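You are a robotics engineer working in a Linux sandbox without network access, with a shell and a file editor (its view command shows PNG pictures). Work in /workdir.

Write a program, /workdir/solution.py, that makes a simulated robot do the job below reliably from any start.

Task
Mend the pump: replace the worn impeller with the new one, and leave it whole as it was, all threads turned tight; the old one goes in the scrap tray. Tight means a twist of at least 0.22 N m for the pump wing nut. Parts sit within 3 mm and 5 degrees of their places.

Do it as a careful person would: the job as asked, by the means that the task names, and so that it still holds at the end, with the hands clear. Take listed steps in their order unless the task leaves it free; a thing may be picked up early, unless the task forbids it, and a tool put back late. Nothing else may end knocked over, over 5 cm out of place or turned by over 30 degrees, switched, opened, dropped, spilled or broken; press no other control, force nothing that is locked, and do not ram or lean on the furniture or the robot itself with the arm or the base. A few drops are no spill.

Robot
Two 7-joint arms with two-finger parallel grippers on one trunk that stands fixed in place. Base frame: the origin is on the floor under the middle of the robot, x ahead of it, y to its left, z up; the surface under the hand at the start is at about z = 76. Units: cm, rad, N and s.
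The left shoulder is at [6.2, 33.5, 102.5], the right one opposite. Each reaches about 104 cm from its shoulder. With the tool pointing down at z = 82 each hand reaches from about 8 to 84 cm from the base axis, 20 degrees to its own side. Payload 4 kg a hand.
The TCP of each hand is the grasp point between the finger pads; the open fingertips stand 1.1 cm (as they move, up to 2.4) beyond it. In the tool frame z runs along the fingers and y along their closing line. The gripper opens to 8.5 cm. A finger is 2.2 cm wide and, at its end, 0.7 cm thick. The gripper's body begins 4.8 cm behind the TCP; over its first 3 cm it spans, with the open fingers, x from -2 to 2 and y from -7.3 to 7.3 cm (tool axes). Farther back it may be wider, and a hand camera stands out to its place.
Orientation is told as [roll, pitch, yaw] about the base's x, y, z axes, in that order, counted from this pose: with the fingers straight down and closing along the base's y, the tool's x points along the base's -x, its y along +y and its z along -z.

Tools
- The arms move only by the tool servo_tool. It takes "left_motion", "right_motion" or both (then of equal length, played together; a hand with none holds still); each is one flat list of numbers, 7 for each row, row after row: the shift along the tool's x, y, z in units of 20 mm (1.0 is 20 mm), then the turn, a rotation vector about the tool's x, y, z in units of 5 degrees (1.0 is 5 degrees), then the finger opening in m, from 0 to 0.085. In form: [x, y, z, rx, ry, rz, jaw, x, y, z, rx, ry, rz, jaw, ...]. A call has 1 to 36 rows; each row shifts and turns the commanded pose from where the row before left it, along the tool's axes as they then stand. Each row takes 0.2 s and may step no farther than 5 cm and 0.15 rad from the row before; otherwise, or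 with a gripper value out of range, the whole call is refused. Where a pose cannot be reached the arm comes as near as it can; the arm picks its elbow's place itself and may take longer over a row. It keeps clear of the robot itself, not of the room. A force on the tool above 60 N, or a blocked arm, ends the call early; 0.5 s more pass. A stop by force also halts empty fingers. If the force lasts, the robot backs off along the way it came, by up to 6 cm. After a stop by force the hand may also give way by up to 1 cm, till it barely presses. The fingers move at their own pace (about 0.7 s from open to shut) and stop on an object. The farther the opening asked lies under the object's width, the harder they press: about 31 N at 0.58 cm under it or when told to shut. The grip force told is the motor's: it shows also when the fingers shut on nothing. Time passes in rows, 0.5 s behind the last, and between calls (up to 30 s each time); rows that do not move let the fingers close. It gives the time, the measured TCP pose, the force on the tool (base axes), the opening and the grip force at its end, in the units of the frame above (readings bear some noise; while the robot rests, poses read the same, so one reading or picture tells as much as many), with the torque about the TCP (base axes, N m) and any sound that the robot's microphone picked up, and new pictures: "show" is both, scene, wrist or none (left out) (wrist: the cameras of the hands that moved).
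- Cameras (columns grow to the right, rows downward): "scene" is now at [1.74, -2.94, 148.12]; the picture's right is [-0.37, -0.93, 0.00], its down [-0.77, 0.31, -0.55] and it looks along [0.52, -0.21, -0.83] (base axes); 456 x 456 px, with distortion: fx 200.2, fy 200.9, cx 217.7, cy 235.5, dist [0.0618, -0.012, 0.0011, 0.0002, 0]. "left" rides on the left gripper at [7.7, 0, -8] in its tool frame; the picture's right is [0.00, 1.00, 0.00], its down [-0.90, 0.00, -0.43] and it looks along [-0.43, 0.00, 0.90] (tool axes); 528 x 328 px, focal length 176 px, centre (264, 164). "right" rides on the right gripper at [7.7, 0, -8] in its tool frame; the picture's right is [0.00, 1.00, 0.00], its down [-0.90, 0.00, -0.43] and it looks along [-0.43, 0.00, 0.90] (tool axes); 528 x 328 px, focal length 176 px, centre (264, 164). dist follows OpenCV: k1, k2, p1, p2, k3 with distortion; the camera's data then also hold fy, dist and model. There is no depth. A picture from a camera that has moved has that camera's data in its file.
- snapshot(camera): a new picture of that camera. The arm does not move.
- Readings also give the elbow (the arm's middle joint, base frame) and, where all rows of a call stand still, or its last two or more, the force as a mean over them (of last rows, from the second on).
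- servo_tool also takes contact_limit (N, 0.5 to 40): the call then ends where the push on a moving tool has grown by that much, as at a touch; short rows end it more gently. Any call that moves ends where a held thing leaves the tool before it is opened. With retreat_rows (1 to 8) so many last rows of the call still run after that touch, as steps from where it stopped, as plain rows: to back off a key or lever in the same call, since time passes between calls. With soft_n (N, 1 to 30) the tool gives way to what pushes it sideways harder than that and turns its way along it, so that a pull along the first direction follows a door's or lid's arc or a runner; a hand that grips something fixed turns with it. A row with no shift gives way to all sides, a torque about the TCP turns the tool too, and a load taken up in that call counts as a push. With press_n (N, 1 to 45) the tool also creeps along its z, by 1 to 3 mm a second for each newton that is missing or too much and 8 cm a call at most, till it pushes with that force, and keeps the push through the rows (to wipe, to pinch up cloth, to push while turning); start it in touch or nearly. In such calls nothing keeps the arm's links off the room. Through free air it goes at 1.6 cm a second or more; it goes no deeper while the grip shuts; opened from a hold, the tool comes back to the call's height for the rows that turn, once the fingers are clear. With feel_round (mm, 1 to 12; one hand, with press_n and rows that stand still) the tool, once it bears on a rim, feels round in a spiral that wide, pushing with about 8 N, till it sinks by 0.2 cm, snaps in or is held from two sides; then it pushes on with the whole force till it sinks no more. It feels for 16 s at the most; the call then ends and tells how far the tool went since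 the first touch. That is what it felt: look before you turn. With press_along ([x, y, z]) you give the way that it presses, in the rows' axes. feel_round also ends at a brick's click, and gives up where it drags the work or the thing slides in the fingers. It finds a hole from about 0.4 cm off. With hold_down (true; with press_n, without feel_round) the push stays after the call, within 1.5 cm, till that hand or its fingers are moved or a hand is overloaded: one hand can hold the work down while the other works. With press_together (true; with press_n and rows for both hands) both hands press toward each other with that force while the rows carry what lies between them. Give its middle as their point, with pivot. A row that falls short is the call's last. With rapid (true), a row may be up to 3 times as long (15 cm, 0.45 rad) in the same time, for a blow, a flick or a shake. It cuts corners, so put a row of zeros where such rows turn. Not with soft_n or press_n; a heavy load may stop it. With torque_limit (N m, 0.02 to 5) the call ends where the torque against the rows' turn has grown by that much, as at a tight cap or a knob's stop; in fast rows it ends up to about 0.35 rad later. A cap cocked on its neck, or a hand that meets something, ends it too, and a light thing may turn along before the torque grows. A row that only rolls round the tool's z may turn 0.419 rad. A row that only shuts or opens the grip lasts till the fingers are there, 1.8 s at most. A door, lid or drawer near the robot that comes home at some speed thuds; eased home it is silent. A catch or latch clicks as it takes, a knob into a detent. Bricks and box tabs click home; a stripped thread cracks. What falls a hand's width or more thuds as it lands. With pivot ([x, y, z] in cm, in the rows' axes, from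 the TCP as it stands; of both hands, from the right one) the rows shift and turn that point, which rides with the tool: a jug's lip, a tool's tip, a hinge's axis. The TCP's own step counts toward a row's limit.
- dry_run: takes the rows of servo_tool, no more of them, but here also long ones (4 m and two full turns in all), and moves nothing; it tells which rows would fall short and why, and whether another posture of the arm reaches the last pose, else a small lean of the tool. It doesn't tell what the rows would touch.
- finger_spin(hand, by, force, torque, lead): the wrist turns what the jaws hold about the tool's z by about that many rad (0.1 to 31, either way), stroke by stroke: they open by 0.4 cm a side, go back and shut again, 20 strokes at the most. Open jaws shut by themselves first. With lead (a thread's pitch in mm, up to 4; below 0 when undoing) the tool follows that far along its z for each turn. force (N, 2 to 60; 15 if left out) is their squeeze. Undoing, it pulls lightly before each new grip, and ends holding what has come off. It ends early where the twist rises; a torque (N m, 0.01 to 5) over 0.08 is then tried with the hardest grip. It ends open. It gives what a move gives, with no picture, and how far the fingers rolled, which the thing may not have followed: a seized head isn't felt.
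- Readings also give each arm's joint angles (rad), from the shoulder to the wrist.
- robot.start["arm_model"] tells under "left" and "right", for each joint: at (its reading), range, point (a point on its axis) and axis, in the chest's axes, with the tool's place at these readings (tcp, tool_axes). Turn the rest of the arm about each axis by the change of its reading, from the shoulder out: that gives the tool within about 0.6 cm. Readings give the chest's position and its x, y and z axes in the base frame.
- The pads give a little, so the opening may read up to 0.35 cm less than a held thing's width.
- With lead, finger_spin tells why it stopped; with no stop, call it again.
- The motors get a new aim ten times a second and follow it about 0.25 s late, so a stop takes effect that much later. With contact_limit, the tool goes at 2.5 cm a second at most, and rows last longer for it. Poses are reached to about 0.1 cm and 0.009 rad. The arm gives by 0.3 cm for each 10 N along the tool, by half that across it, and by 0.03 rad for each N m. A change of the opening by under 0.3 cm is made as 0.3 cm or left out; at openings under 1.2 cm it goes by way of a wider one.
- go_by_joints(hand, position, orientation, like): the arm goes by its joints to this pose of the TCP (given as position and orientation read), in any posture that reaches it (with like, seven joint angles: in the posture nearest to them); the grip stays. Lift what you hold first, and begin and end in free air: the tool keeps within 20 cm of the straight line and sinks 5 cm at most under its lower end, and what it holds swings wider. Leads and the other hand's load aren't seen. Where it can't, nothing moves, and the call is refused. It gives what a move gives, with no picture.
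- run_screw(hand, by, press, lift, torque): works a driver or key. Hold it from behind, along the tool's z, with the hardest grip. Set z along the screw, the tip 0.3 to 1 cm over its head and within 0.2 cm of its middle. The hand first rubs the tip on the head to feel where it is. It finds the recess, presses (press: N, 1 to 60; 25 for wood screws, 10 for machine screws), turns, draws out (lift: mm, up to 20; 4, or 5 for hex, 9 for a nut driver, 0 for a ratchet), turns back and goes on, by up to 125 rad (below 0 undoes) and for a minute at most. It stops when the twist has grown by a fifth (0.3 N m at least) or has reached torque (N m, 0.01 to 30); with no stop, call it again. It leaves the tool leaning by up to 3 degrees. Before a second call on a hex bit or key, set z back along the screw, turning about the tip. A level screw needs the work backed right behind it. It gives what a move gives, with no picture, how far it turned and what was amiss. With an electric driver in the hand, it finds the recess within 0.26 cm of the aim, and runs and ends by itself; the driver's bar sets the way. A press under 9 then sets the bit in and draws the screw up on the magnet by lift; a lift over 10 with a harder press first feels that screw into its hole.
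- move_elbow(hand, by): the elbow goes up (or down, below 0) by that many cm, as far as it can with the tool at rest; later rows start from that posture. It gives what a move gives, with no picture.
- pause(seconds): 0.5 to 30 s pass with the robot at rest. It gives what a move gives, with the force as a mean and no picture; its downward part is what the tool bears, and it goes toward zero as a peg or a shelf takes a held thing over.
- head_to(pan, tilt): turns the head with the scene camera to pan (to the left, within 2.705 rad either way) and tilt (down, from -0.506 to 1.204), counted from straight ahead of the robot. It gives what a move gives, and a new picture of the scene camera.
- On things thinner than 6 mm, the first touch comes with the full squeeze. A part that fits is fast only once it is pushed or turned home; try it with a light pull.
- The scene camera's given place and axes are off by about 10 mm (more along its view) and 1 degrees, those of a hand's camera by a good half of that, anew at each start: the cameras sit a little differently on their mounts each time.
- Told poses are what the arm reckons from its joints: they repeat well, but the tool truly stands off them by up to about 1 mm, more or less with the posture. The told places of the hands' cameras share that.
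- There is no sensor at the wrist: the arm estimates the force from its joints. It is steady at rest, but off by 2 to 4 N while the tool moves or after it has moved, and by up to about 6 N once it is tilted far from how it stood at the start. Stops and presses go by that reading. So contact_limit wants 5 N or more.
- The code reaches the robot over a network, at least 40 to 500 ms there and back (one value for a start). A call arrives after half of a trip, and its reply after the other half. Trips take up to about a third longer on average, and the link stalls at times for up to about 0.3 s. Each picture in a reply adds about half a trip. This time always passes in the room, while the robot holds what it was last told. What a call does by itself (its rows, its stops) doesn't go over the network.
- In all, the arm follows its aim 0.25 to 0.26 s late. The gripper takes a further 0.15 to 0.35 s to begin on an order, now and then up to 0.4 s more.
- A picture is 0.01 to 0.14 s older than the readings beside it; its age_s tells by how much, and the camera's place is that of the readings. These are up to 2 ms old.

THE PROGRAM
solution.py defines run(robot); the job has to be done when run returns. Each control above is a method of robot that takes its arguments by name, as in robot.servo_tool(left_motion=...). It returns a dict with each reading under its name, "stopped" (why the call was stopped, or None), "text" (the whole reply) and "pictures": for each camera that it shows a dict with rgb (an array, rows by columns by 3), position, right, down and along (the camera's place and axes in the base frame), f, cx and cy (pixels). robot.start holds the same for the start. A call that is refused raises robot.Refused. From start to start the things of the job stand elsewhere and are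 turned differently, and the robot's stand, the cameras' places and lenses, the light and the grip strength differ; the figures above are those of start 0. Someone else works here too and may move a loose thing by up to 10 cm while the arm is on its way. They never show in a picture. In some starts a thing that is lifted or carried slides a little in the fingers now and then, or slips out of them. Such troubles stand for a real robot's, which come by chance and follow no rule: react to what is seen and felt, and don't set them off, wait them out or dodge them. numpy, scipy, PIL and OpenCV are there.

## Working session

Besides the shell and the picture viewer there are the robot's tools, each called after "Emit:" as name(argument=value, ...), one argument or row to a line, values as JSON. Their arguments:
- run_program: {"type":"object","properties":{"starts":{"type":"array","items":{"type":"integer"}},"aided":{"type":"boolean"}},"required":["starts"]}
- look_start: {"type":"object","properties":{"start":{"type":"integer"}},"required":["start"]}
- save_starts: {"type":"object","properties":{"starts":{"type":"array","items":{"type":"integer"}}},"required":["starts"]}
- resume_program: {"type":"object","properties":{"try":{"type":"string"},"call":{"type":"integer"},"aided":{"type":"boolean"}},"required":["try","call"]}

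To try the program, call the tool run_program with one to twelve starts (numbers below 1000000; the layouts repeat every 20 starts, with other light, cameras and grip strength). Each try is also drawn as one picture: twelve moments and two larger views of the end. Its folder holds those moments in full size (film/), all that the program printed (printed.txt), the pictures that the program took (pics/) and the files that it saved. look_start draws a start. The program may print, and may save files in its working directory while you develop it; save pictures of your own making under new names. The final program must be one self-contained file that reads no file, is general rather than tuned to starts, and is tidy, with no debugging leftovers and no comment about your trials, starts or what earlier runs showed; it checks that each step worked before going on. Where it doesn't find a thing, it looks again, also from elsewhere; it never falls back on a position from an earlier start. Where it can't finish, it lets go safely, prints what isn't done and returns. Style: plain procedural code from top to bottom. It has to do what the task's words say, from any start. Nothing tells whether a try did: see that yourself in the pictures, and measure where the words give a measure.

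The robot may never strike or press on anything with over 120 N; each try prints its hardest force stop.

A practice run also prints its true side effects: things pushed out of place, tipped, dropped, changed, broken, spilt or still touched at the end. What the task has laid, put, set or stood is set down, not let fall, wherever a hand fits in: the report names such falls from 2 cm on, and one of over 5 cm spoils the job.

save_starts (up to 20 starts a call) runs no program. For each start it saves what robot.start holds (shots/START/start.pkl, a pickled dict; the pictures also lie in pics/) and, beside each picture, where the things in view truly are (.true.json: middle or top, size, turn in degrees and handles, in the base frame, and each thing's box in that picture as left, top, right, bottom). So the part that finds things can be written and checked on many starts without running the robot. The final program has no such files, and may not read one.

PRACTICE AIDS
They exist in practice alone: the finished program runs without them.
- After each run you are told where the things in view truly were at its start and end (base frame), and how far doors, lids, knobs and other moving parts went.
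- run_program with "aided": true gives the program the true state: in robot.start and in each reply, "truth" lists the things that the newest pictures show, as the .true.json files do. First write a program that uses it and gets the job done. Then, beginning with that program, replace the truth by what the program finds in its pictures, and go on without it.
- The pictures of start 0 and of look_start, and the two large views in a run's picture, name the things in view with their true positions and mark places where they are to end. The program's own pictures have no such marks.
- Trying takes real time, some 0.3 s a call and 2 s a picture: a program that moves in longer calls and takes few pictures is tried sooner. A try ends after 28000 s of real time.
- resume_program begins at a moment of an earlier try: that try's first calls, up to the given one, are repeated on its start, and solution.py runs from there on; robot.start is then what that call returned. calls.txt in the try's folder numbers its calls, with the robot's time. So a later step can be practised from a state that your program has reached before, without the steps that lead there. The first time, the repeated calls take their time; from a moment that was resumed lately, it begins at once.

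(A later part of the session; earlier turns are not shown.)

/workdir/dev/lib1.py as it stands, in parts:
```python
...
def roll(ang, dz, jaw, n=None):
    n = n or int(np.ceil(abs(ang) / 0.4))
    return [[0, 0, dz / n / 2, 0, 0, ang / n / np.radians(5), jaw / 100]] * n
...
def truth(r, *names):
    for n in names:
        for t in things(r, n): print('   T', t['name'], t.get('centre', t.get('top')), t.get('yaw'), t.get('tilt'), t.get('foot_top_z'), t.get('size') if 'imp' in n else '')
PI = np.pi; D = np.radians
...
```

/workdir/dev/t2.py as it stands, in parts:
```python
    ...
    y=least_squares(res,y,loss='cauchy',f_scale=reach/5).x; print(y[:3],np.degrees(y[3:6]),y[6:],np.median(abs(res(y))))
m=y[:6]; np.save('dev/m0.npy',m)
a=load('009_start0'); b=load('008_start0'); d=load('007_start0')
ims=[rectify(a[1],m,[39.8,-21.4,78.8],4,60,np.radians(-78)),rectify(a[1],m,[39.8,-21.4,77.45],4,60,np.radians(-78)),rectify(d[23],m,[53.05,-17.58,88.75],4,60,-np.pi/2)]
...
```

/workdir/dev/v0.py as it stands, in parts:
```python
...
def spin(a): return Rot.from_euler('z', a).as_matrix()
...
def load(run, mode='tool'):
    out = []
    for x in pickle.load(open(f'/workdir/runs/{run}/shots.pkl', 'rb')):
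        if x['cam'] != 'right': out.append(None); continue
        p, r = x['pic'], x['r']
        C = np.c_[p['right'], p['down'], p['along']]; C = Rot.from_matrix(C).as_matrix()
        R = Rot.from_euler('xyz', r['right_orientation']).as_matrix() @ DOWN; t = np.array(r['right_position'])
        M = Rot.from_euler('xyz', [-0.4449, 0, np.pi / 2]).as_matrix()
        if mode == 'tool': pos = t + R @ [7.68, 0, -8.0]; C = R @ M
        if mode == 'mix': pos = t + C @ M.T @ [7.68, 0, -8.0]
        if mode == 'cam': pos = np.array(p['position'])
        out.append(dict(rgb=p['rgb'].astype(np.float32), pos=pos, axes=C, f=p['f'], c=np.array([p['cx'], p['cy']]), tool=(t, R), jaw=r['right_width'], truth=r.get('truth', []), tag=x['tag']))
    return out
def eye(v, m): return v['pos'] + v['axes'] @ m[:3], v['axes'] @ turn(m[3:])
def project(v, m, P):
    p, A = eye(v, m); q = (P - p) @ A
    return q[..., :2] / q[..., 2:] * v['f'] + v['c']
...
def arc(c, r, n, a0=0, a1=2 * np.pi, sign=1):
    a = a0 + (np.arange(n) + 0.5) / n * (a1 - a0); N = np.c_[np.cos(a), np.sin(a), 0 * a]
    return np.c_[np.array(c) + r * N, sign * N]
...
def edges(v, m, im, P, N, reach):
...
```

View /workdir/dev/a.png

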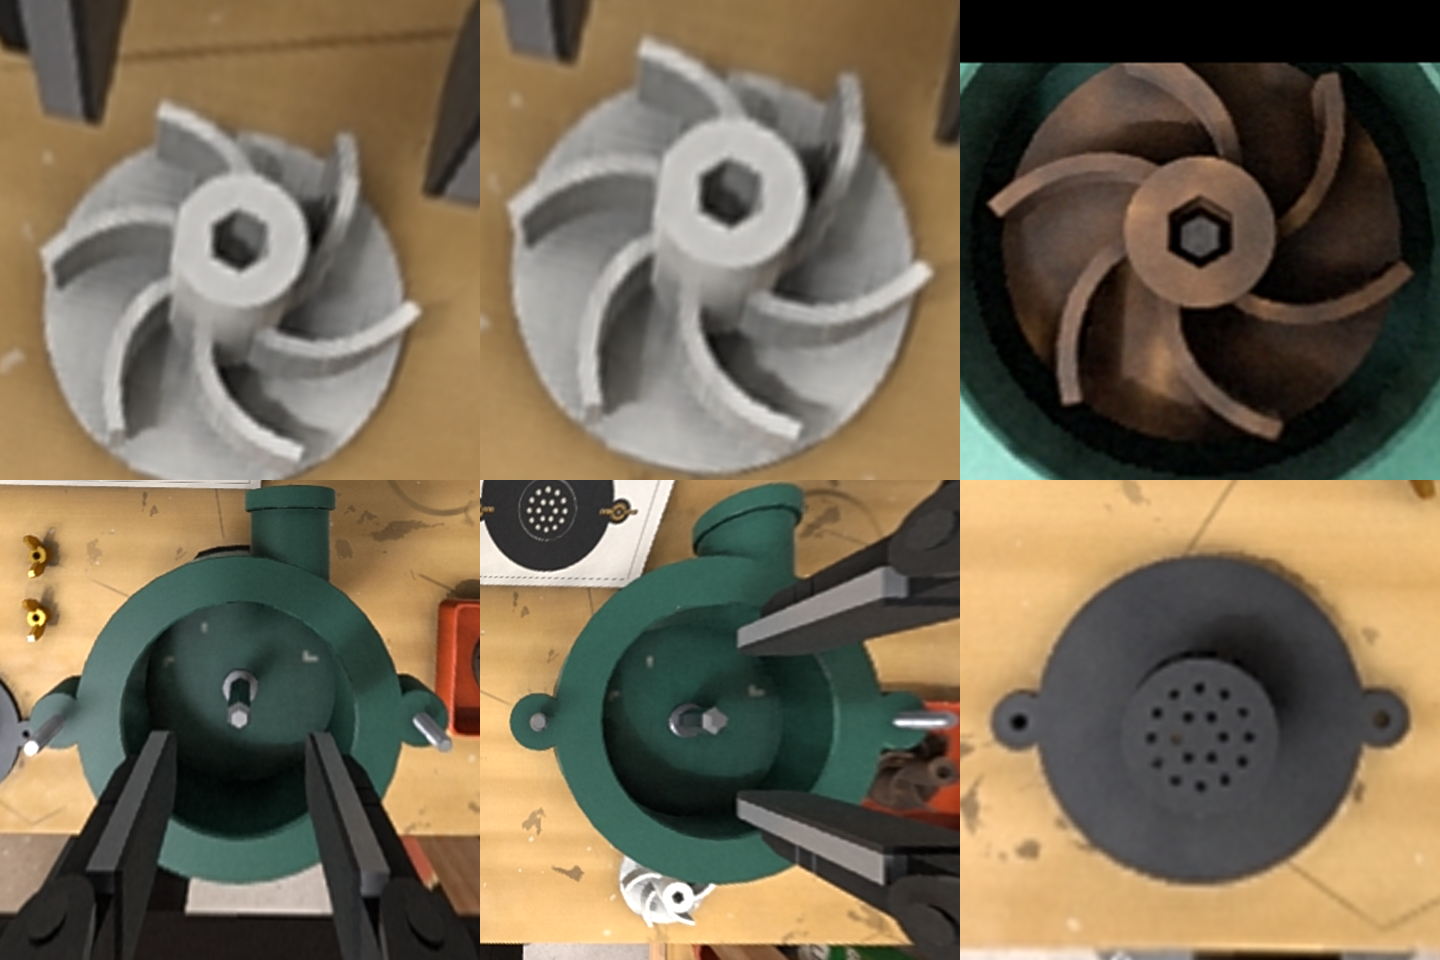

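```bash
cd /workdir; cat > dev/t3.py <<'E'
import sys; sys.path.insert(0,'/workdir/dev')
from v0 import *
from scipy.optimize import least_squares
np.set_printoptions(precision=3,suppress=True,linewidth=150)
m=np.load('dev/m0.npy')
a=load('009_start0'); d=load('007_start0'); e=load('011_start0')
def place(M,x): R=spin(x[3]); return M[:,:3]@R.T+x[:3],M[:,3:]@R.T
def model(g):
    r=np.linspace(1.6,3.35,8); th=g[0]+g[1]*(r-2.3)+g[2]*(r-2.3)**2; dth=g[1]+2*g[2]*(r-2.3); out=[]
    for k in range(6):
        t=th+k*np.pi/3; u=np.c_[np.cos(t),np.sin(t),0*t]; w=np.c_[-np.sin(t),np.cos(t),0*t]
        n=w-(r*dth)[:,None]*u; n/=np.linalg.norm(n,axis=1)[:,None]
        for s in (1,-1): out.append(np.c_[r[:,None]*u+[0,0,g[3]]+s*g[4]*n,s*n])
    out.append(arc([0,0,2.8],g[5],24)); out.append(arc([0,0,g[7]],g[6],36))
    return np.concatenate(out)
def T(v,n): 
    t=[t for t in v['truth'] if n in t['name']][0]; return np.r_[t['centre'][:2],t['foot_top_z'][0],np.radians(t['yaw'])]
V=[(a[1],T(a[1],'new')),(a[24],T(a[24],'new')),(d[23],T(d[23],'worn')),(d[24],T(d[24],'worn')),(a[2],T(a[2],'new'))]
y=np.r_[-.53,.39,-.05,1.5,.14,1.1,3.6,.3,np.concatenate([x for v,x in V])]; y0=y.copy()
for reach in (3,2,1.5,1.5):
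    obs=[]
    for i,(v,x) in enumerate(V):
        im=cv2.GaussianBlur(v['rgb'][...,2 if i in(0,1,4) else 0],(0,0),0.6); P,N=place(model(y),y[8+4*i:12+4*i]); uv,n,w=edges(v,m,im,P,N,reach); k=w>3
        k[-36:]&=(((eye(v,m)[0]-P)*N).sum(1)<0)[-36:]
        obs.append((v,uv[k],n[k],k))
    def res(y):
        M=model(y)
        return np.concatenate([((project(v,m,place(M[k],y[8+4*i:12+4*i])[0])-uv)*n).sum(1) for i,(v,uv,n,k) in enumerate(obs)]+[(y[8:]-y0[8:])*np.tile([3,3,30,30],len(V))])
    y=least_squares(res,y,loss='cauchy',f_scale=reach/4).x; print(y[:8],np.median(abs(res(y))))
print((y[8:]-y0[8:]).reshape(-1,4)*[1,1,1,57.3])
# nut side views
def plane(v,c,ex,ez,half=2.2,res=100):
    g=(np.arange(int(2*half*res))+.5)/res-half; X,Z=np.meshgrid(g,-g); P=c+X[...,None]*ex+Z[...,None]*ez
    uv=project(v,m,P).astype(np.float32); im=cv2.remap(v['rgb'],uv[...,0],uv[...,1],cv2.INTER_CUBIC)
    for k in np.arange(-2,2.1,.5):
        i=int((k+half)*res); im[i,::4]=255; im[::4,i]=255
    return im
ims=[]
for v in (d[5],a[47],a[49]):
    t=min([t for t in v['truth'] if 'nut' in t['name']],key=lambda t:np.linalg.norm(t['centre']-v['tool'][0])); print(t)
    R=spin(np.radians(t['yaw'])); c=np.r_[t['centre'][:2],t['foot_top_z'][0]]; s=np.sign((eye(v,m)[0]-c)@R[:,1])
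    ims.append(plane(v,c+.15*s*R[:,1],R[:,0],R[:,2]))
ims2=[]
for v,h in ((e[12],.9),(e[12],1.8),(e[21],.9)):
    t=min([t for t in v['truth'] if 'nut' in t['name']],key=lambda t:np.linalg.norm(t['centre']-v['tool'][0])); print(t)
    R=spin(np.radians(t['yaw'])); c=np.r_[t['centre'][:2],t['foot_top_z'][0]+h]
    ims2.append(plane(v,c,R[:,0],R[:,1]))
cv2.imwrite('dev/a.png',np.clip(np.vstack([np.hstack(ims),np.hstack(ims2)])*1.3,0,255).astype(np.uint8)[...,::-1])
E
python3 dev/t3.py
```

```text
Traceback (most recent call last):
  File "/workdir/dev/t3.py", line 6, in <module>
    a=load('009_start0'); d=load('007_start0'); e=load('011_start0')
                                                  ~~~~^^^^^^^^^^^^^^
  File "/workdir/dev/v0.py", line 13, in load
    R = Rot.from_euler('xyz', r['right_orientation']).as_matrix() @ DOWN; t = np.array(r['right_position'])
                              ~^^^^^^^^^^^^^^^^^^^^^
KeyError: 'right_orientation'
```

View /workdir/dev/a.png

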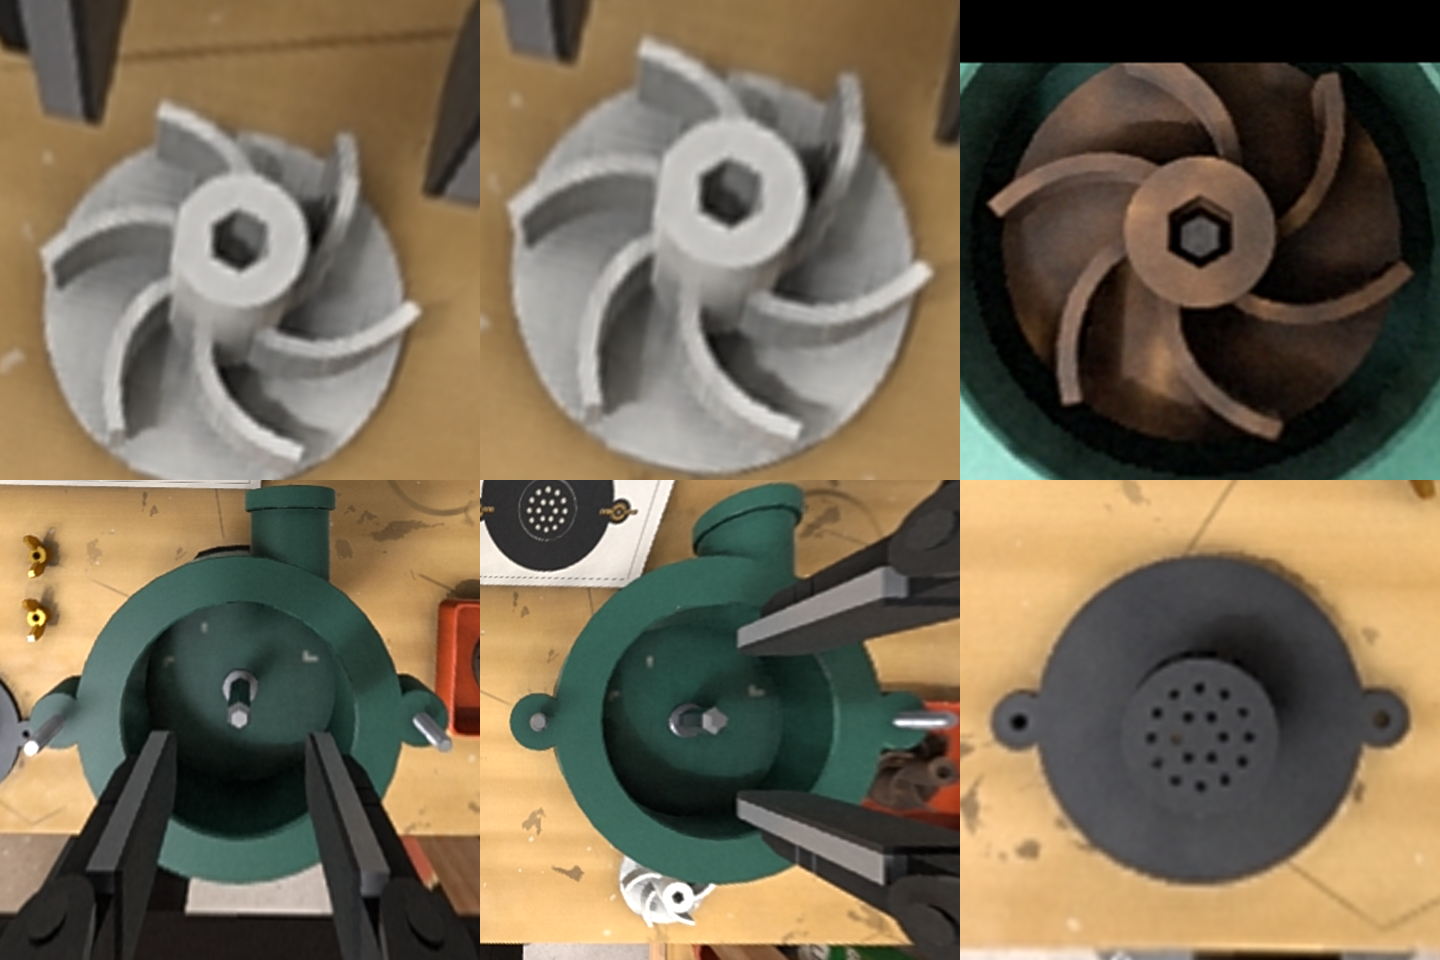

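```bash
cd /workdir; sed -i "s/        p, r = x\['pic'\], x\['r'\]/        p = x['pic']; r = x['r'] if 'right_position' in x['r'] else {**r, **x['r']}/" dev/v0.py; sed -i 's/(e\[21\],.9)/(e[20],.9)/' dev/t3.py; python3 dev/t3.py
```

```text
[-0.571  0.379 -0.004  1.489  0.16   1.116  3.625  0.38 ] 0.15064700687653876
[-0.572  0.375 -0.001  1.492  0.158  1.115  3.623  0.392] 0.13172264638993483
[-0.572  0.375 -0.001  1.49   0.158  1.115  3.62   0.399] 0.12484238070942688
[-0.572  0.375 -0.001  1.49   0.158  1.115  3.621  0.398] 0.12383742143781129
[[-0.007 -0.003 -0.001  0.519]
 [ 0.063  0.033  0.005 -0.325]
 [-0.024  0.002 -0.006 -0.061]
 [-0.063  0.035  0.003 -0.123]
 [ 0.006 -0.001 -0.005  0.112]]
{'name': 'pump wing nut', 'centre': [58.1, -0.5, 76.9], 'size': [3.5, 1.3, 1.8], 'yaw': 9.0, 'tilt': 0, 'foot_top_z': [76.0, 77.8]}
{'name': 'pump wing nut', 'centre': [53.0, -0.4, 76.9], 'size': [3.5, 1.3, 1.8], 'yaw': -169.0, 'tilt': 0, 'foot_top_z': [76.0, 77.8]}
{'name': 'pump wing nut', 'centre': [53.0, -24.4, 93.0], 'size': [3.5, 1.3, 1.8], 'yaw': -180.0, 'tilt': 0, 'foot_top_z': [92.1, 93.9]}
{'name': 'pump wing nut', 'centre': [58.2, -0.5, 76.9], 'size': [3.5, 1.3, 1.8], 'yaw': 10.0, 'tilt': 0, 'foot_top_z': [76.0, 77.8]}
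{'name': 'pump wing nut', 'centre': [58.2, -0.5, 76.9], 'size': [3.5, 1.3, 1.8], 'yaw': 10.0, 'tilt': 0, 'foot_top_z': [76.0, 77.8]}
{'name': 'pump wing nut', 'centre': [52.9, -10.7, 90.9], 'size': [3.5, 1.3, 1.8], 'yaw': -89.0, 'tilt': 0, 'foot_top_z': [90.0, 91.8]}
```

View /workdir/dev/a.png

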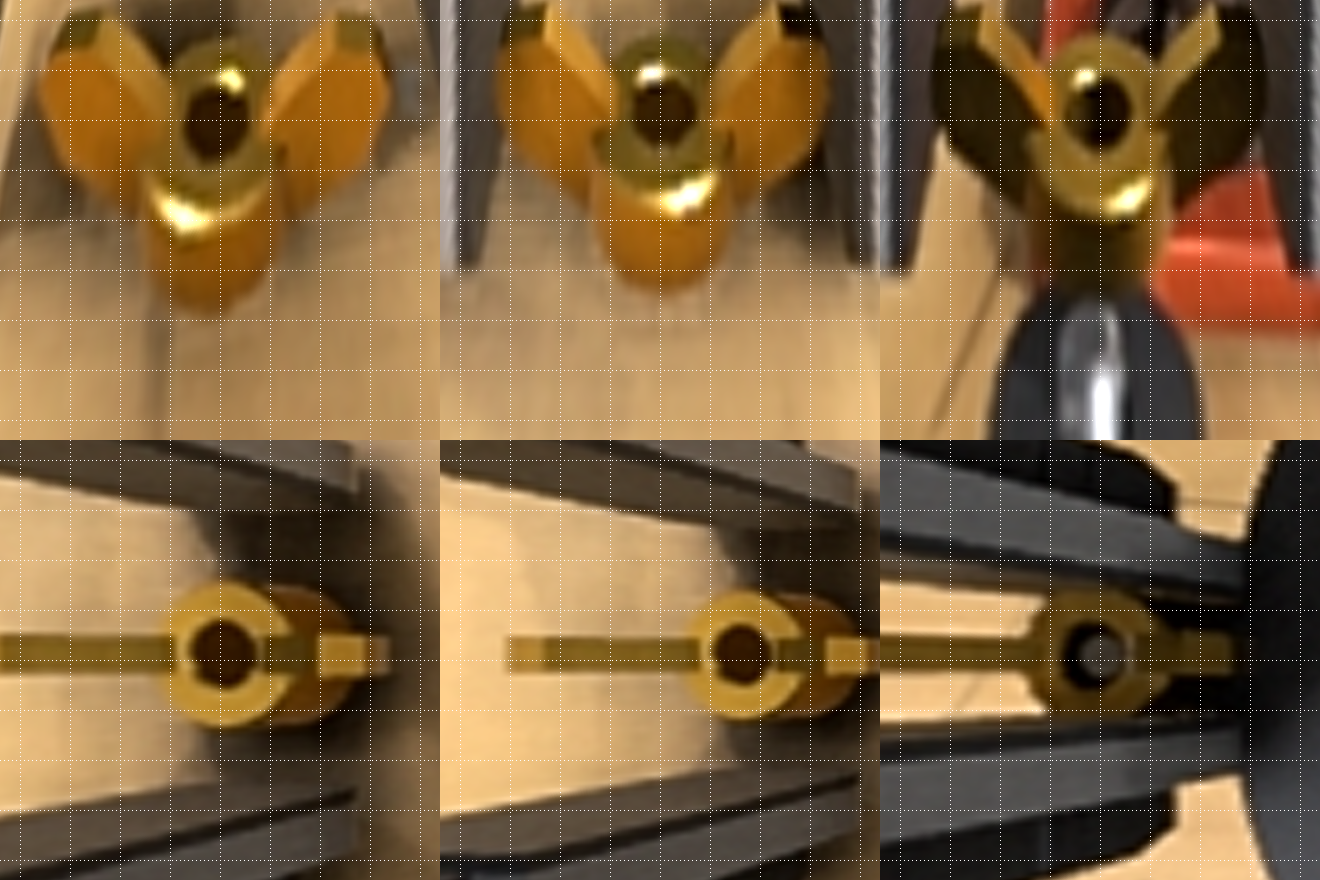

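```bash
cd /workdir
python3 - <<'E'
import pickle,glob,re,json,numpy as np
seen=set()
for d in glob.glob('runs/*/shots.pkl'):
    for x in pickle.load(open(d,'rb')):
        s=x['r'].get('stopped')
        if s: seen.add(re.sub(r'[\d.]+','#',s))
print(*seen,sep='\n')
for n in range(20):
    T={}
    for f in glob.glob(f'shots/{n}/pics/*.true.json'):
        j=json.load(open(f)); j=j if isinstance(j,list) else j.get('things',j)
        for t in j:
            if 'centre' in t: T[t['name']]=t
    p=T['strainer cover']['centre']; f=lambda k:(np.round(np.array(T[k]['centre'][:2])-[0,p[1]],0),T[k].get('yaw')) if k in T else None
    print(n,p[1],'tray',f('scrap tray'),'new',f('new impeller'),'leaflet right edge',T['pump leaflet']['centre'][1]-21-p[1] if 'pump leaflet' in T else None)
E
grep -h -o "STOP.*" runs/00[3-5]*/printed.txt | sed 's/[0-9.]\+/#/g' | sort | uniq -c | head; python3 -c "
import pickle;s=pickle.load(open('/workdir/shots/0/start.pkl','rb'));print([j['range'] for j in s['arm_model']['right']['joints']] if 'joints' in s['arm_model']['right'] else s['arm_model']['right'].keys())"
```

```text
stopped in row # (right hand): the torque grew by the amount asked; the commanded pose is now the measured one
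stopped in row # (right hand): the force on the tool changed by as much as was asked; the commanded pose now lies on the row's line, as far along as the tool got
stopped in row # (right hand): the held thing left the tool; the commanded pose is now the measured one
0 -17.5 tray None new (array([40., -4.]), -78.0) leaflet right edge -1.6999999999999993
1 -17.5 tray None new (array([ 43., -22.]), -123.0) leaflet right edge None
2 -27.5 tray (array([ 54., -21.]), -93.0) new (array([39., -8.]), 56.0) leaflet right edge 1.6999999999999993
3 -17.5 tray None new (array([ 47., -25.]), 2.0) leaflet right edge 1.5
4 -17.5 tray None new (array([ 54., -25.]), 158.0) leaflet right edge 3.0
5 -17.5 tray None new (array([ 45., -20.]), -118.0) leaflet right edge -1.6999999999999993
6 -22.5 tray None new (array([ 50., -20.]), -62.0) leaflet right edge 3.0
7 -17.5 tray None new (array([47., 15.]), 24.0) leaflet right edge None
8 -17.5 tray None new (array([ 42., -18.]), 36.0) leaflet right edge None
9 -17.5 tray (array([ 53., -21.]), -115.0) new (array([38., -3.]), 116.0) leaflet right edge 2.3000000000000007
10 -17.5 tray None new (array([ 52., -15.]), 72.0) leaflet right edge 3.0
11 -17.5 tray None new (array([40., -4.]), -60.0) leaflet right edge 3.0
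12 -17.5 tray None new (array([ 48., -22.]), -74.0) leaflet right edge 3.0
13 -17.5 tray None new (array([ 42., -22.]), 138.0) leaflet right edge 0.10000000000000142
14 -22.5 tray None new (array([ 45., -15.]), 45.0) leaflet right edge 1.6000000000000014
15 -17.5 tray None new (array([ 55., -16.]), 110.0) leaflet right edge None
16 -17.5 tray None new (array([ 50., -18.]), -166.0) leaflet right edge 3.0
17 -22.5 tray (array([ 54., -18.]), -72.0) new (array([ 40., -19.]), -166.0) leaflet right edge 0.6999999999999993
18 -17.5 tray None new (array([ 47., -17.]), -87.0) leaflet right edge 2.5999999999999996
19 -22.5 tray None new (array([ 42., -21.]), 95.0) leaflet right edge 4.800000000000001
dict_keys(['at', 'range', 'point', 'axis', 'slides', 'tcp', 'tool_axes'])
```

```bash
cd /workdir; python3 - <<'E'
import pickle,glob,re,json,numpy as np
o=[]
for n in range(20):
    T={}
    for f in glob.glob(f'shots/{n}/pics/*.true.json'):
        j=json.load(open(f)); j=j if isinstance(j,list) else j.get('things',j)
        for t in j: T[t['name']]=t
    p=T['strainer cover']['centre']; t=T.get('scrap tray')
    if t: c=t.get('top',t.get('centre')); o.append('%d:(%.0f,%.0f,%d)'%(n,c[0],c[1]-p[1],t['yaw']))
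print(*o)
s=pickle.load(open('/workdir/shots/0/start.pkl','rb'));print(s['arm_model']['right']['range'])
E
```

```text
0:(49,-23,88) 1:(56,-19,-82) 2:(54,-21,-93) 3:(63,-19,-66) 4:(66,-16,-88) 5:(72,-16,-54) 6:(68,-19,-94) 7:(55,-22,-115) 8:(68,-18,-97) 9:(53,-21,-115) 10:(70,-13,-99) 11:(73,-10,-90) 12:(64,-20,77) 13:(71,-11,-69) 14:(60,-23,-83) 15:(72,-15,-94) 16:(66,-17,-81) 17:(54,-18,-72) 18:(63,-20,-56) 19:(64,-20,-75)
[[-3.05433, 3.05433], [-2.19911, 2.19911], [-3.05433, 3.05433], [0.03491, 2.53073], [-3.05433, 3.05433], [-2.04204, 2.04204], [-3.05433, 3.05433]]
```

```bash
mkdir -p /workdir/src; cd /workdir/src; cat > a_head.py <<'E'
"""Mend the pump with the right arm: take off the wing nuts and the cover, swap the impeller,
and close the pump again. Parts are found by fitting their edges to the hand camera's pictures.

Lengths are in cm and angles in rad. A pose is a pair (position, rotation matrix); a part's own
frame has its origin in the middle of its foot and z up.
"""
import cv2
import numpy as np
from scipy.ndimage import map_coordinates
from scipy.optimize import least_squares
from scipy.spatial.transform import Rotation

PI = np.pi
UP = np.array([0.0, 0.0, 1.0])
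DOWN = np.diag([-1.0, 1.0, -1.0])       # the tool's axes when it points down at yaw 0
CAMERA = np.array([7.68, 0.0, -8.0])    # the hand camera's told place in the tool frame
FINGERTIP = 2.45                        # how far the nearly shut fingers reach beyond the TCP
BENCH = 76.0

# The pump, with heights counted from the bench.
SEAT = 11.3                             # the impeller's foot
RIM = 13.5                              # the cover's foot
PLATE = 14.0                            # a tight nut's foot
STUD_TOP = 14.8
STUD = 6.8                              # from the pump's axis to each stud

state = {}


class Trouble(Exception):
    """The job cannot go on."""


class Slipped(Exception):
    """The part is no longer where the hand had it."""


# ---------------------------------------------------------------- geometry

def spin(angle):
    return Rotation.from_rotvec([0, 0, angle]).as_matrix()


def turn(vector):
    return Rotation.from_rotvec(vector).as_matrix()


def wrap(angle, period, middle=0.0):
    """The angle, changed by whole periods to lie nearest to middle."""
    return middle + (angle - middle + period / 2) % period - period / 2


def yaw_of(pose):
    return np.arctan2(pose[1][1, 0] - pose[1][0, 1], pose[1][0, 0] + pose[1][1, 1])


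def tilt_of(pose):
    return np.arccos(np.clip(pose[1][2, 2], -1, 1))


def apart(a, b):
    """The level distance between two points."""
    return np.hypot(a[0] - b[0], a[1] - b[1])


def standing(point, z, yaw=0.0):
    return np.array([point[0], point[1], z]), spin(yaw)


def chain(a, b):
    return a[0] + a[1] @ b[0], a[1] @ b[1]


def inverse(pose):
    return -pose[1].T @ pose[0], pose[1].T


def place(pose, points):
    return points @ pose[1].T + pose[0]


# ---------------------------------------------------------------- the parts' shapes
# An edge point is [x, y, z, outward normal (3), z of the outline where its wall faces the
# camera]; the last is NaN where the outline is then of no use.

def arc(centre, radius, count, start=0.0, end=2 * PI, facing=None):
    angle = start + (np.arange(count) + 0.5) / count * (end - start)
    out = np.c_[np.cos(angle), np.sin(angle), 0 * angle]
    return np.c_[centre + radius * out, out, np.full(count, centre[2] if facing is None else facing)]


def eared_disc(z):
    half = [arc([0, 0, z], 6.19, 30, 0.22, PI - 0.22, np.nan),
            arc([STUD, 0, z], 1.08, 18, -1.7, 1.7, np.nan)]
    half = np.concatenate(half)
    return np.concatenate([half, half * [-1, -1, 1, -1, -1, 1, 1]])


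def strainer_holes():
    return np.concatenate([arc(spin(2 * PI * k / count) @ [radius, 0, 2.6], 0.17, 6)
                           for radius, count in ((0.8, 6), (1.7, 12)) for k in range(count)])


def impeller_edges():
    radius = np.linspace(1.5, 3.35, 9)
    edges = [arc([0, 0, 2.8], 1.11, 24), arc([0, 0, 0.4], 3.61, 42, facing=0.0)]
    for vane in range(6):
        angle = vane * PI / 3 - 0.572 + 0.375 * (radius - 2.3)
        out = np.c_[np.cos(angle), np.sin(angle), 0 * angle]
        across = np.cross(UP, out) - 0.375 * radius[:, None] * out
        across /= np.linalg.norm(across, axis=1)[:, None]
        for side in (across, -across):
            edges.append(np.c_[radius[:, None] * out + 1.5 * UP + 0.155 * side, side, 1.5 + 0 * radius])
    return np.concatenate(edges)


def tray_edges():
    along = np.linspace(-0.8, 0.8, 14)
    half = ([[6.5 * a, 5.25, 2.2, 0, 1, 0, 0] for a in along]
            + [[6.5, 5.25 * a, 2.2, 1, 0, 0, 0] for a in along])
    return np.concatenate([half, np.array(half) * [-1, -1, 1, -1, -1, 1, 1]])


def nut_solids():
    """The corners of the nut's convex pieces: the hub and the two wings."""
    hub = np.concatenate([arc([0, 0, z], 0.68, 20)[:, :3] for z in (0, 0.85)])
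    profile = [(0.5, 0.1), (1.35, 0.62), (1.72, 1.3), (1.56, 1.72), (1.22, 1.78), (0.5, 0.85)]
    wing = np.array([[x, y, z] for x, z in profile for y in (-0.18, 0.18)])
    return [hub, wing, wing * [-1, 1, 1]]


# shade: the mix of red, green and blue in which the part stands out; middle and radius: its
# blob in a picture; period: its symmetry; grip: the TCP's height over its foot; opening and
# width: the jaws before and after they shut on it.
COVER = dict(name='cover', edges=np.r_[eared_disc(0.5), strainer_holes()], shade=(-0.4, -0.3, -0.3),
             middle=0.5, radius=6.2, period=PI, grip=3.1, opening=6.9, width=5.45)
HOUSING = dict(name='pump', edges=eared_disc(0.0), shade=(-1.0, 0.5, 0.0),
               middle=0.0, radius=6.2, period=PI)
NEW = dict(name='new impeller', edges=impeller_edges(), shade=(-0.3, 0.3, 1.0),
           middle=0.8, radius=3.6, period=PI / 3, grip=4.15, opening=3.6, width=2.2)
WORN = dict(NEW, name='worn impeller', shade=(1.0, 0.5, 0.0))
TRAY = dict(name='scrap tray', edges=tray_edges(), shade=(1.0, -1.2, 0.2),
            middle=1.5, radius=5.8, period=PI)
NUT = dict(name='wing nut', solids=nut_solids(), shade=None,
           middle=0.8, radius=0.9, period=PI, grip=2.62, opening=3.0, width=1.3)


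E
cat > b_see.py <<'E'
# ---------------------------------------------------------------- seeing

def tool_pose(reading):
    angles = Rotation.from_euler('xyz', reading['right_orientation'])
    return np.array(reading['right_position'], float), angles.as_matrix() @ DOWN


def view_of(reading):
    """The hand camera's picture in a reply, with all that is needed to measure in it."""
    picture = reading['pictures']['right']
    tool = tool_pose(reading)
    axes = Rotation.from_matrix(np.c_[picture['right'], picture['down'], picture['along']])
    return dict(rgb=picture['rgb'].astype(np.float32), tool=tool, jaw=reading['right_width'],
                camera=(tool[0] + tool[1] @ CAMERA, axes.as_matrix()), focus=picture['f'],
                centre=np.array([picture['cx'], picture['cy']]))


def camera_pose(view, mount=None):
    mount = state['mount'] if mount is None else mount
    return chain(view['camera'], (mount[:3], turn(mount[3:])))


def project(view, points, mount=None):
    position, axes = camera_pose(view, mount)
    seen = (points - position) @ axes
    return seen[..., :2] / np.maximum(seen[..., 2:], 0.5) * view['focus'] + view['centre']


def sample(image, pixels):
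    return map_coordinates(image, [pixels[..., 1], pixels[..., 0]], order=1, mode='nearest')


def shaded(view, part, blur):
    """A grey picture in which the part is brighter than what lies round it."""
    rgb = cv2.GaussianBlur(view['rgb'], (0, 0), blur)
    if part['shade'] is not None:
        return rgb @ np.float32(part['shade'])
    red, green, blue = rgb[..., 0], rgb[..., 1], rgb[..., 2]
    return 200 * (green - blue - np.maximum(0, red - 2 * green)) / (green + blue + 14)


def in_sight(view, points):
    """Which points lie in the picture and are not hidden by the fingers."""
    pixels = project(view, points)
    seen = np.all((pixels > 3) & (pixels < np.array(view['rgb'].shape[1::-1]) - 4), axis=-1)
    eye = place(inverse(view['tool']), camera_pose(view)[0])
    ray = place(inverse(view['tool']), points) - eye
    for x in np.linspace(-1.2, 1.2, 5):
        share = (x - eye[0]) / np.minimum(ray[..., 0], -1e-6)
        y, z = abs(eye[1] + share * ray[..., 1]), eye[2] + share * ray[..., 2]
        beside = y - view['jaw'] / 2
        finger = (beside > -0.12) & (beside < 2.5 - 0.55 * z) & (z < FINGERTIP + 0.12)
        seen &= ~((share < 1) & (finger | (z < -4)))
    return seen


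def silhouette(view, solids, pose):
    """Points on the outline of convex pieces, and the outline's normals in the picture."""
    hulls, points, normals, owners = [], [], [], []
    for number, corners in enumerate(solids):
        pixels = project(view, place(pose, corners))
        order = cv2.convexHull(pixels.astype(np.float32), returnPoints=False)[:, 0]
        side = np.roll(pixels[order], -1, axis=0) - pixels[order]
        out = np.c_[side[:, 1], -side[:, 0]] / (np.linalg.norm(side, axis=1)[:, None] + 1e-9)
        hulls.append((out, (out * pixels[order]).sum(1)))
        for a, b, normal in zip(corners[order], corners[np.roll(order, -1)], out):
            count = max(1, round(np.linalg.norm(b - a) / 0.16))
            points += [a + (b - a) * (k + 0.5) / count for k in range(count)]
            normals += [normal] * count
            owners += [number] * count
    points, normals, owners = np.array(points), np.array(normals), np.array(owners)
    pixels = project(view, place(pose, points))
    free = np.ones(len(points), bool)
    for number, (out, offset) in enumerate(hulls):
        free &= (owners == number) | ((pixels @ out.T - offset).max(1) > 0.5)
    return points[free], normals[free]


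def contour(view, part, pose):
    """The part's edge points, in its own frame, and their outward normals in the picture."""
    if 'solids' in part:
        return silhouette(view, part['solids'], pose)
    edges = part['edges']
    eye = place(inverse(pose), camera_pose(view)[0])
    points, out = edges[:, :3].copy(), edges[:, 3:6]
    facing = ((eye - points) * out).sum(1) > 0
    points[facing, 2] = edges[facing, 6]
    useful = np.isfinite(points[:, 2])
    points, out = points[useful], out[useful]
    pixels, along, outside = (project(view, place(pose, points + 0.01 * step))
                              for step in (0, np.cross(UP, out), out))
    normals = (along - pixels)[:, ::-1] * [1, -1]
    normals *= np.sign((normals * (outside - pixels)).sum(1))[:, None]
    return points, normals / (np.linalg.norm(normals, axis=1)[:, None] + 1e-9)


def match_edges(view, part, pose, reach):
    """For each edge point in sight, the edge in the picture within reach pixels of it.

    Gives the points, the pixels found, the normals, and whether each edge is a clear one.
    """
    points, normals = contour(view, part, pose)
    seen = in_sight(view, place(pose, points))
    points, normals = points[seen], normals[seen]
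    pixels = project(view, place(pose, points))
    steps = np.arange(-reach - 1.5, reach + 1.51, 0.5)
    profile = sample(shaded(view, part, 0.6), pixels[:, None] + steps[:, None] * normals[:, None])
    drop, steps = profile[:, :-2] - profile[:, 2:], steps[1:-1]
    best = 1 + np.argmax((drop * np.exp(-0.5 * (steps / reach) ** 2))[:, 1:-1], axis=1)
    before, peak, after = (drop[np.arange(len(best)), best + k] for k in (-1, 0, 1))
    fine = np.clip(0.5 * (before - after) / np.minimum(before - 2 * peak + after, -1e-6), -1, 1)
    return points, pixels + (steps[best] + 0.5 * fine)[:, None] * normals, normals, peak > 2.5


def misfit(view, pose, matches, mount=None):
    points, pixels, normals, clear = matches
    return ((project(view, place(pose, points), mount) - pixels) * normals).sum(1)[clear]


def refine(view, part, pose, give, reaches=(4, 2.5, 1.5, 1.5)):
    """Fit the part's edges to the picture; gives the pose and the share of edges that agree.

    give tells how far the pose may be off: three shifts and three turns, in the tool's axes.
    """
    axes, give = view['tool'][1], np.array(give)

    def moved(change):
        return pose[0] + axes @ change[:3], turn(axes @ change[3:]) @ pose[1]

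    change = np.zeros(6)
    for reach in reaches:
        matches = match_edges(view, part, moved(change), reach)
        if matches[3].sum() < 16:
            return pose, 0.0
        for _ in range(4):
            errors = misfit(view, moved(change), matches)
            slope = np.array([misfit(view, moved(change + 1e-4 * step), matches) - errors
                              for step in np.eye(6)]).T / 1e-4
            weighted = slope.T / (1 + (errors / (reach / 4)) ** 2)
            change -= np.linalg.solve(weighted @ slope + np.diag(give ** -2.0),
                                      weighted @ errors + change / give ** 2)
    matches = match_edges(view, part, moved(change), 2.5)
    return moved(change), np.sum(abs(misfit(view, moved(change), matches)) < 0.8) / max(40, len(matches[0]))


def sweep(view, part, pose, span, swing):
    """The best of all poses up to span cm aside of this one and up to swing rad round from it."""
    pixel = np.linalg.norm(camera_pose(view)[0] - pose[0]) / view['focus']
    step = max(1.5 * pixel, span / 10)
    image = shaded(view, part, 0.6 * step / pixel)
    slopes = [cv2.Sobel(image, -1, *order) * step / pixel / 8 for order in ((1, 0), (0, 1))]
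    line = step * np.arange(-np.ceil(span / step), np.ceil(span / step) + 1)
    shifts = np.array([[x, y, 0] for x in line for y in line])
    count = 2 * int(np.ceil(swing * max(part['radius'], 1.7) / step / 2)) + 1
    best = (-np.inf, pose)
    for angle in swing * (np.arange(count) * 2 + 1 - count) / count:
        turned = pose[0], spin(angle) @ pose[1]
        points, normals = contour(view, part, turned)
        points = place(turned, points) + shifts[:, None]
        pixels = project(view, points)
        drop = -sum(sample(slope, pixels) * normal for slope, normal in zip(slopes, normals.T))
        seen = in_sight(view, points)
        scores = (seen * drop / (abs(drop) + 8)).sum(1) / (seen.sum(1) + 0.2 * len(normals))
        if scores.max() > best[0]:
            best = scores.max(), (pose[0] + shifts[scores.argmax()], turned[1])
    return best[1]


def level_grid(centre, half, step):
    line = np.arange(-half, half + step / 2, step)
    return centre + np.stack(np.meshgrid(line, line, [0.0]), axis=-1)[:, :, 0]


def blobs(view, part, centre, span, count=3):
    """The places up to span cm from centre that look most like the part, by size and colour."""
    radius = part['radius']
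    step = min(0.5, radius / 4)
    grid = level_grid(centre + part['middle'] * UP, span + 2 * radius, step)
    seen = in_sight(view, grid).astype(np.float32)
    image = sample(shaded(view, part, 0.7), project(view, grid)) * seen
    distance = np.linalg.norm(level_grid(np.zeros(3), 2 * radius, step), axis=-1) / radius
    means = []
    for mask in (distance < 0.9, (distance > 1.15) & (distance < 1.15 + 1 / max(radius, 1.2))):
        mask = mask.astype(np.float32) / mask.sum()
        share = cv2.filter2D(seen, -1, mask)
        means.append(np.where(share > 0.4, cv2.filter2D(image, -1, mask) / (share + 1e-6), np.nan))
    score = np.nan_to_num(means[0] - means[1])
    score[np.linalg.norm((grid - centre)[..., :2], axis=-1) > span] = 0
    found = []
    while len(found) < count and score.max() > 12:
        point = grid.reshape(-1, 3)[score.argmax()]
        found.append(point - part['middle'] * UP)
        score[np.linalg.norm(grid - point, axis=-1) < max(radius, 2)] = 0
    return found


STANDING = (2, 2, 0.08, 0.004, 0.004, 1)     # how far off the guess for an upright part may be
GOOD = 0.55                                  # the share of agreeing edges that tells a true fit


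def spot(view, part, guess, span, give=STANDING):
    """The upright part up to span cm from the guessed pose, or None."""
    best, quality = refine(view, part, sweep(view, part, guess, 0.6, 0.12), give)
    for point in blobs(view, part, guess[0], span) if quality < 0.8 else ():
        rough = sweep(view, part, (point, guess[1]), 0.4 + 0.2 * part['radius'], part['period'] / 2)
        pose, share = refine(view, part, rough, give)
        if share > quality + 0.05:
            best, quality = pose, share
    state['quality'] = quality
    return best if quality > GOOD else None


E
cd ..; cat > dev/h.py <<'E'
# offline harness
import pickle,time,sys
src=''.join(open('/workdir/src/'+f).read() for f in ('a_head.py','b_see.py'))
exec(src)
np.set_printoptions(precision=2,suppress=True,linewidth=170)
def load(run):
    out=[]
    for x in pickle.load(open(f'/workdir/runs/{run}/shots.pkl','rb')):
        if x['cam']!='right': out.append(None); continue
        r=x['r'] if 'right_position' in x['r'] else {**r,**x['r']}
        v=view_of({**r,'pictures':{'right':x['pic']}}); v['truth']=r.get('truth',[]); v['tag']=x['tag']; out.append(v)
    return out
def true(v,name,near=None):
    ts=[t for t in v['truth'] if name in t['name'] and 'centre' in t]
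    if not ts: return None
    t=min(ts,key=lambda t:np.linalg.norm(t['centre']-(v['tool'][0] if near is None else near)))
    c=np.array(t['centre'][:2]); y=np.radians(t['yaw'])
    if name=='sump': return standing(c-spin(y)[:2,1]*1.3,89.5,y)
    return standing(c,t['foot_top_z'][0],y)
def err(p,t,part): return np.r_[p[0]-t[0],np.degrees(wrap(yaw_of(p)-yaw_of(t),part['period'])),np.degrees(tilt_of(p))]
def draw(v,part,pose,sc=3,half=70):
    pts,n=contour(v,part,pose); w=place(pose,pts); uv=project(v,w); s=in_sight(v,w); c=uv.mean(0)
    M=np.array([[sc,0,sc*(half-c[0])],[0,sc,sc*(half-c[1])]]); im=cv2.warpAffine(v['rgb'],M,(int(2*half*sc),)*2,flags=cv2.INTER_CUBIC)
    im=np.clip(im,0,255).astype(np.uint8)[...,::-1].copy()
    for q,k in zip(uv@M[:,:2].T+M[:,2],s): cv2.circle(im,tuple(int(round(a)) for a in q),1,(255,255,0) if k else (0,0,255),-1)
    return im
def sheet(ims,cols,f='/workdir/dev/a.png'):
    H=max(i.shape[0] for i in ims);W=max(i.shape[1] for i in ims)
    ims=[cv2.copyMakeBorder(i,0,H-i.shape[0],0,W-i.shape[1],0) for i in ims]
    while len(ims)%cols: ims.append(np.zeros_like(ims[0]))
    cv2.imwrite(f,np.vstack([np.hstack(ims[r:r+cols]) for r in range(0,len(ims),cols)]))
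E
cat > dev/t4.py <<'E'
exec(open('/workdir/dev/h.py').read())
state['mount']=np.load('/workdir/dev/m0.npy')
R={k:load(f'0{k:02d}_start0') for k in (6,7,8,9,11)}
rng=np.random.default_rng(0); ims=[]
for k,i,part,name in [(6,3,COVER,'cover'),(6,3,NEW,'new'),(6,3,TRAY,'tray'),(6,5,NUT,'nut'),(6,6,NUT,'nut'),(7,6,NUT,'nut'),(7,12,NUT,'nut'),(11,11,NUT,'nut'),(11,12,NUT,'nut'),(11,14,NUT,'nut'),(11,15,NUT,'nut'),(7,21,COVER,'cover'),(9,27,COVER,'cover'),(9,29,COVER,'cover'),(9,44,COVER,'cover'),(9,49,COVER,'cover'),(7,22,HOUSING,'sump'),(7,22,WORN,'worn'),(8,4,WORN,'worn'),(8,9,WORN,'worn'),(8,5,TRAY,'tray'),(9,1,NEW,'new'),(9,4,NEW,'new'),(9,5,NEW,'new'),(9,5,HOUSING,'sump')]:
    v=R[k][i]; t=true(v,name)
    if t is None: print(k,i,name,'no truth'); continue
    g=(t[0]+np.r_[rng.uniform(-4,4,2),0],spin(rng.uniform(0,6))); t0=time.time()
    p=spot(v,part,g,12); print(k,i,name,None if p is None else err(p,t,part),'q%.2f'%state['quality'],'qt%.2f'%refine(v,part,t,STANDING)[1],'%.1fs'%(time.time()-t0))
    sc=6 if part is NUT else 1.3 if part in (COVER,HOUSING) else 2.2
    ims.append(draw(v,part,p or t,sc,150/sc))
sheet(ims,5)
E
python3 dev/t4.py
```

```text
6 3 cover [ 0.04  0.05  0.   -0.43  0.04] q0.86 qt0.86 0.6s
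6 3 new [0.03 0.07 0.   0.63 0.02] q0.94 qt0.94 0.1s
6 3 tray [-0.02  0.06 -0.02 -0.49  0.03] q0.98 qt0.98 0.1s
6 5 nut [-0.03 -0.18  0.    5.6   0.01] q0.67 qt0.67 0.2s
6 6 nut [ -0.01 -13.61   0.    -0.46   0.01] q0.66 qt0.51 0.2s
7 6 nut [ 0.01  0.08 -0.02  0.78  0.01] q0.95 qt0.95 0.2s
7 12 nut [ 0.01  0.03 -0.   -0.51  0.  ] q0.95 qt0.95 0.0s
11 11 nut [ 0.23  0.13 -0.   -1.15  0.01] q0.68 qt0.67 0.1s
11 12 nut [0.02 0.12 0.01 1.31 0.02] q0.64 qt0.67 0.3s
11 14 nut [-0.07  0.04  0.   -0.84  0.01] q0.75 qt0.75 0.3s
11 15 nut [0.06 0.02 0.01 3.13 0.01] q0.70 qt0.68 0.3s
7 21 cover [ 0.01  0.03 -0.04  0.53  0.05] q0.97 qt0.97 0.9s
9 27 cover [-0.05 -0.02  0.03 -0.54  0.02] q0.87 qt0.87 2.5s
9 29 cover None q0.20 qt0.88 2.7s
9 44 cover [-0.05 -0.01 -0.01 -0.55  0.06] q0.96 qt0.96 2.5s
9 49 cover [ 0.02  0.    0.01 -0.61  0.09] q0.79 qt0.79 2.8s
7 22 sump [ 0.03  0.04 -0.09  0.31  0.06] q0.94 qt0.94 1.0s
7 22 worn None q0.21 qt0.84 0.3s
8 4 worn None q0.18 qt0.46 0.7s
8 9 worn None q0.22 qt0.65 0.2s
8 5 tray [-0.06  0.09 -0.   -0.43  0.  ] q0.71 qt0.71 0.3s
9 1 new [0.01 0.02 0.01 0.47 0.05] q0.86 qt0.86 0.6s
9 4 new [0.   0.04 0.01 0.54 0.04] q0.71 qt0.71 0.8s
9 5 new None q0.18 qt0.75 0.6s
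9 5 sump [ 0.04  0.02 -0.02  0.39  0.05] q0.70 qt0.71 1.1s
```

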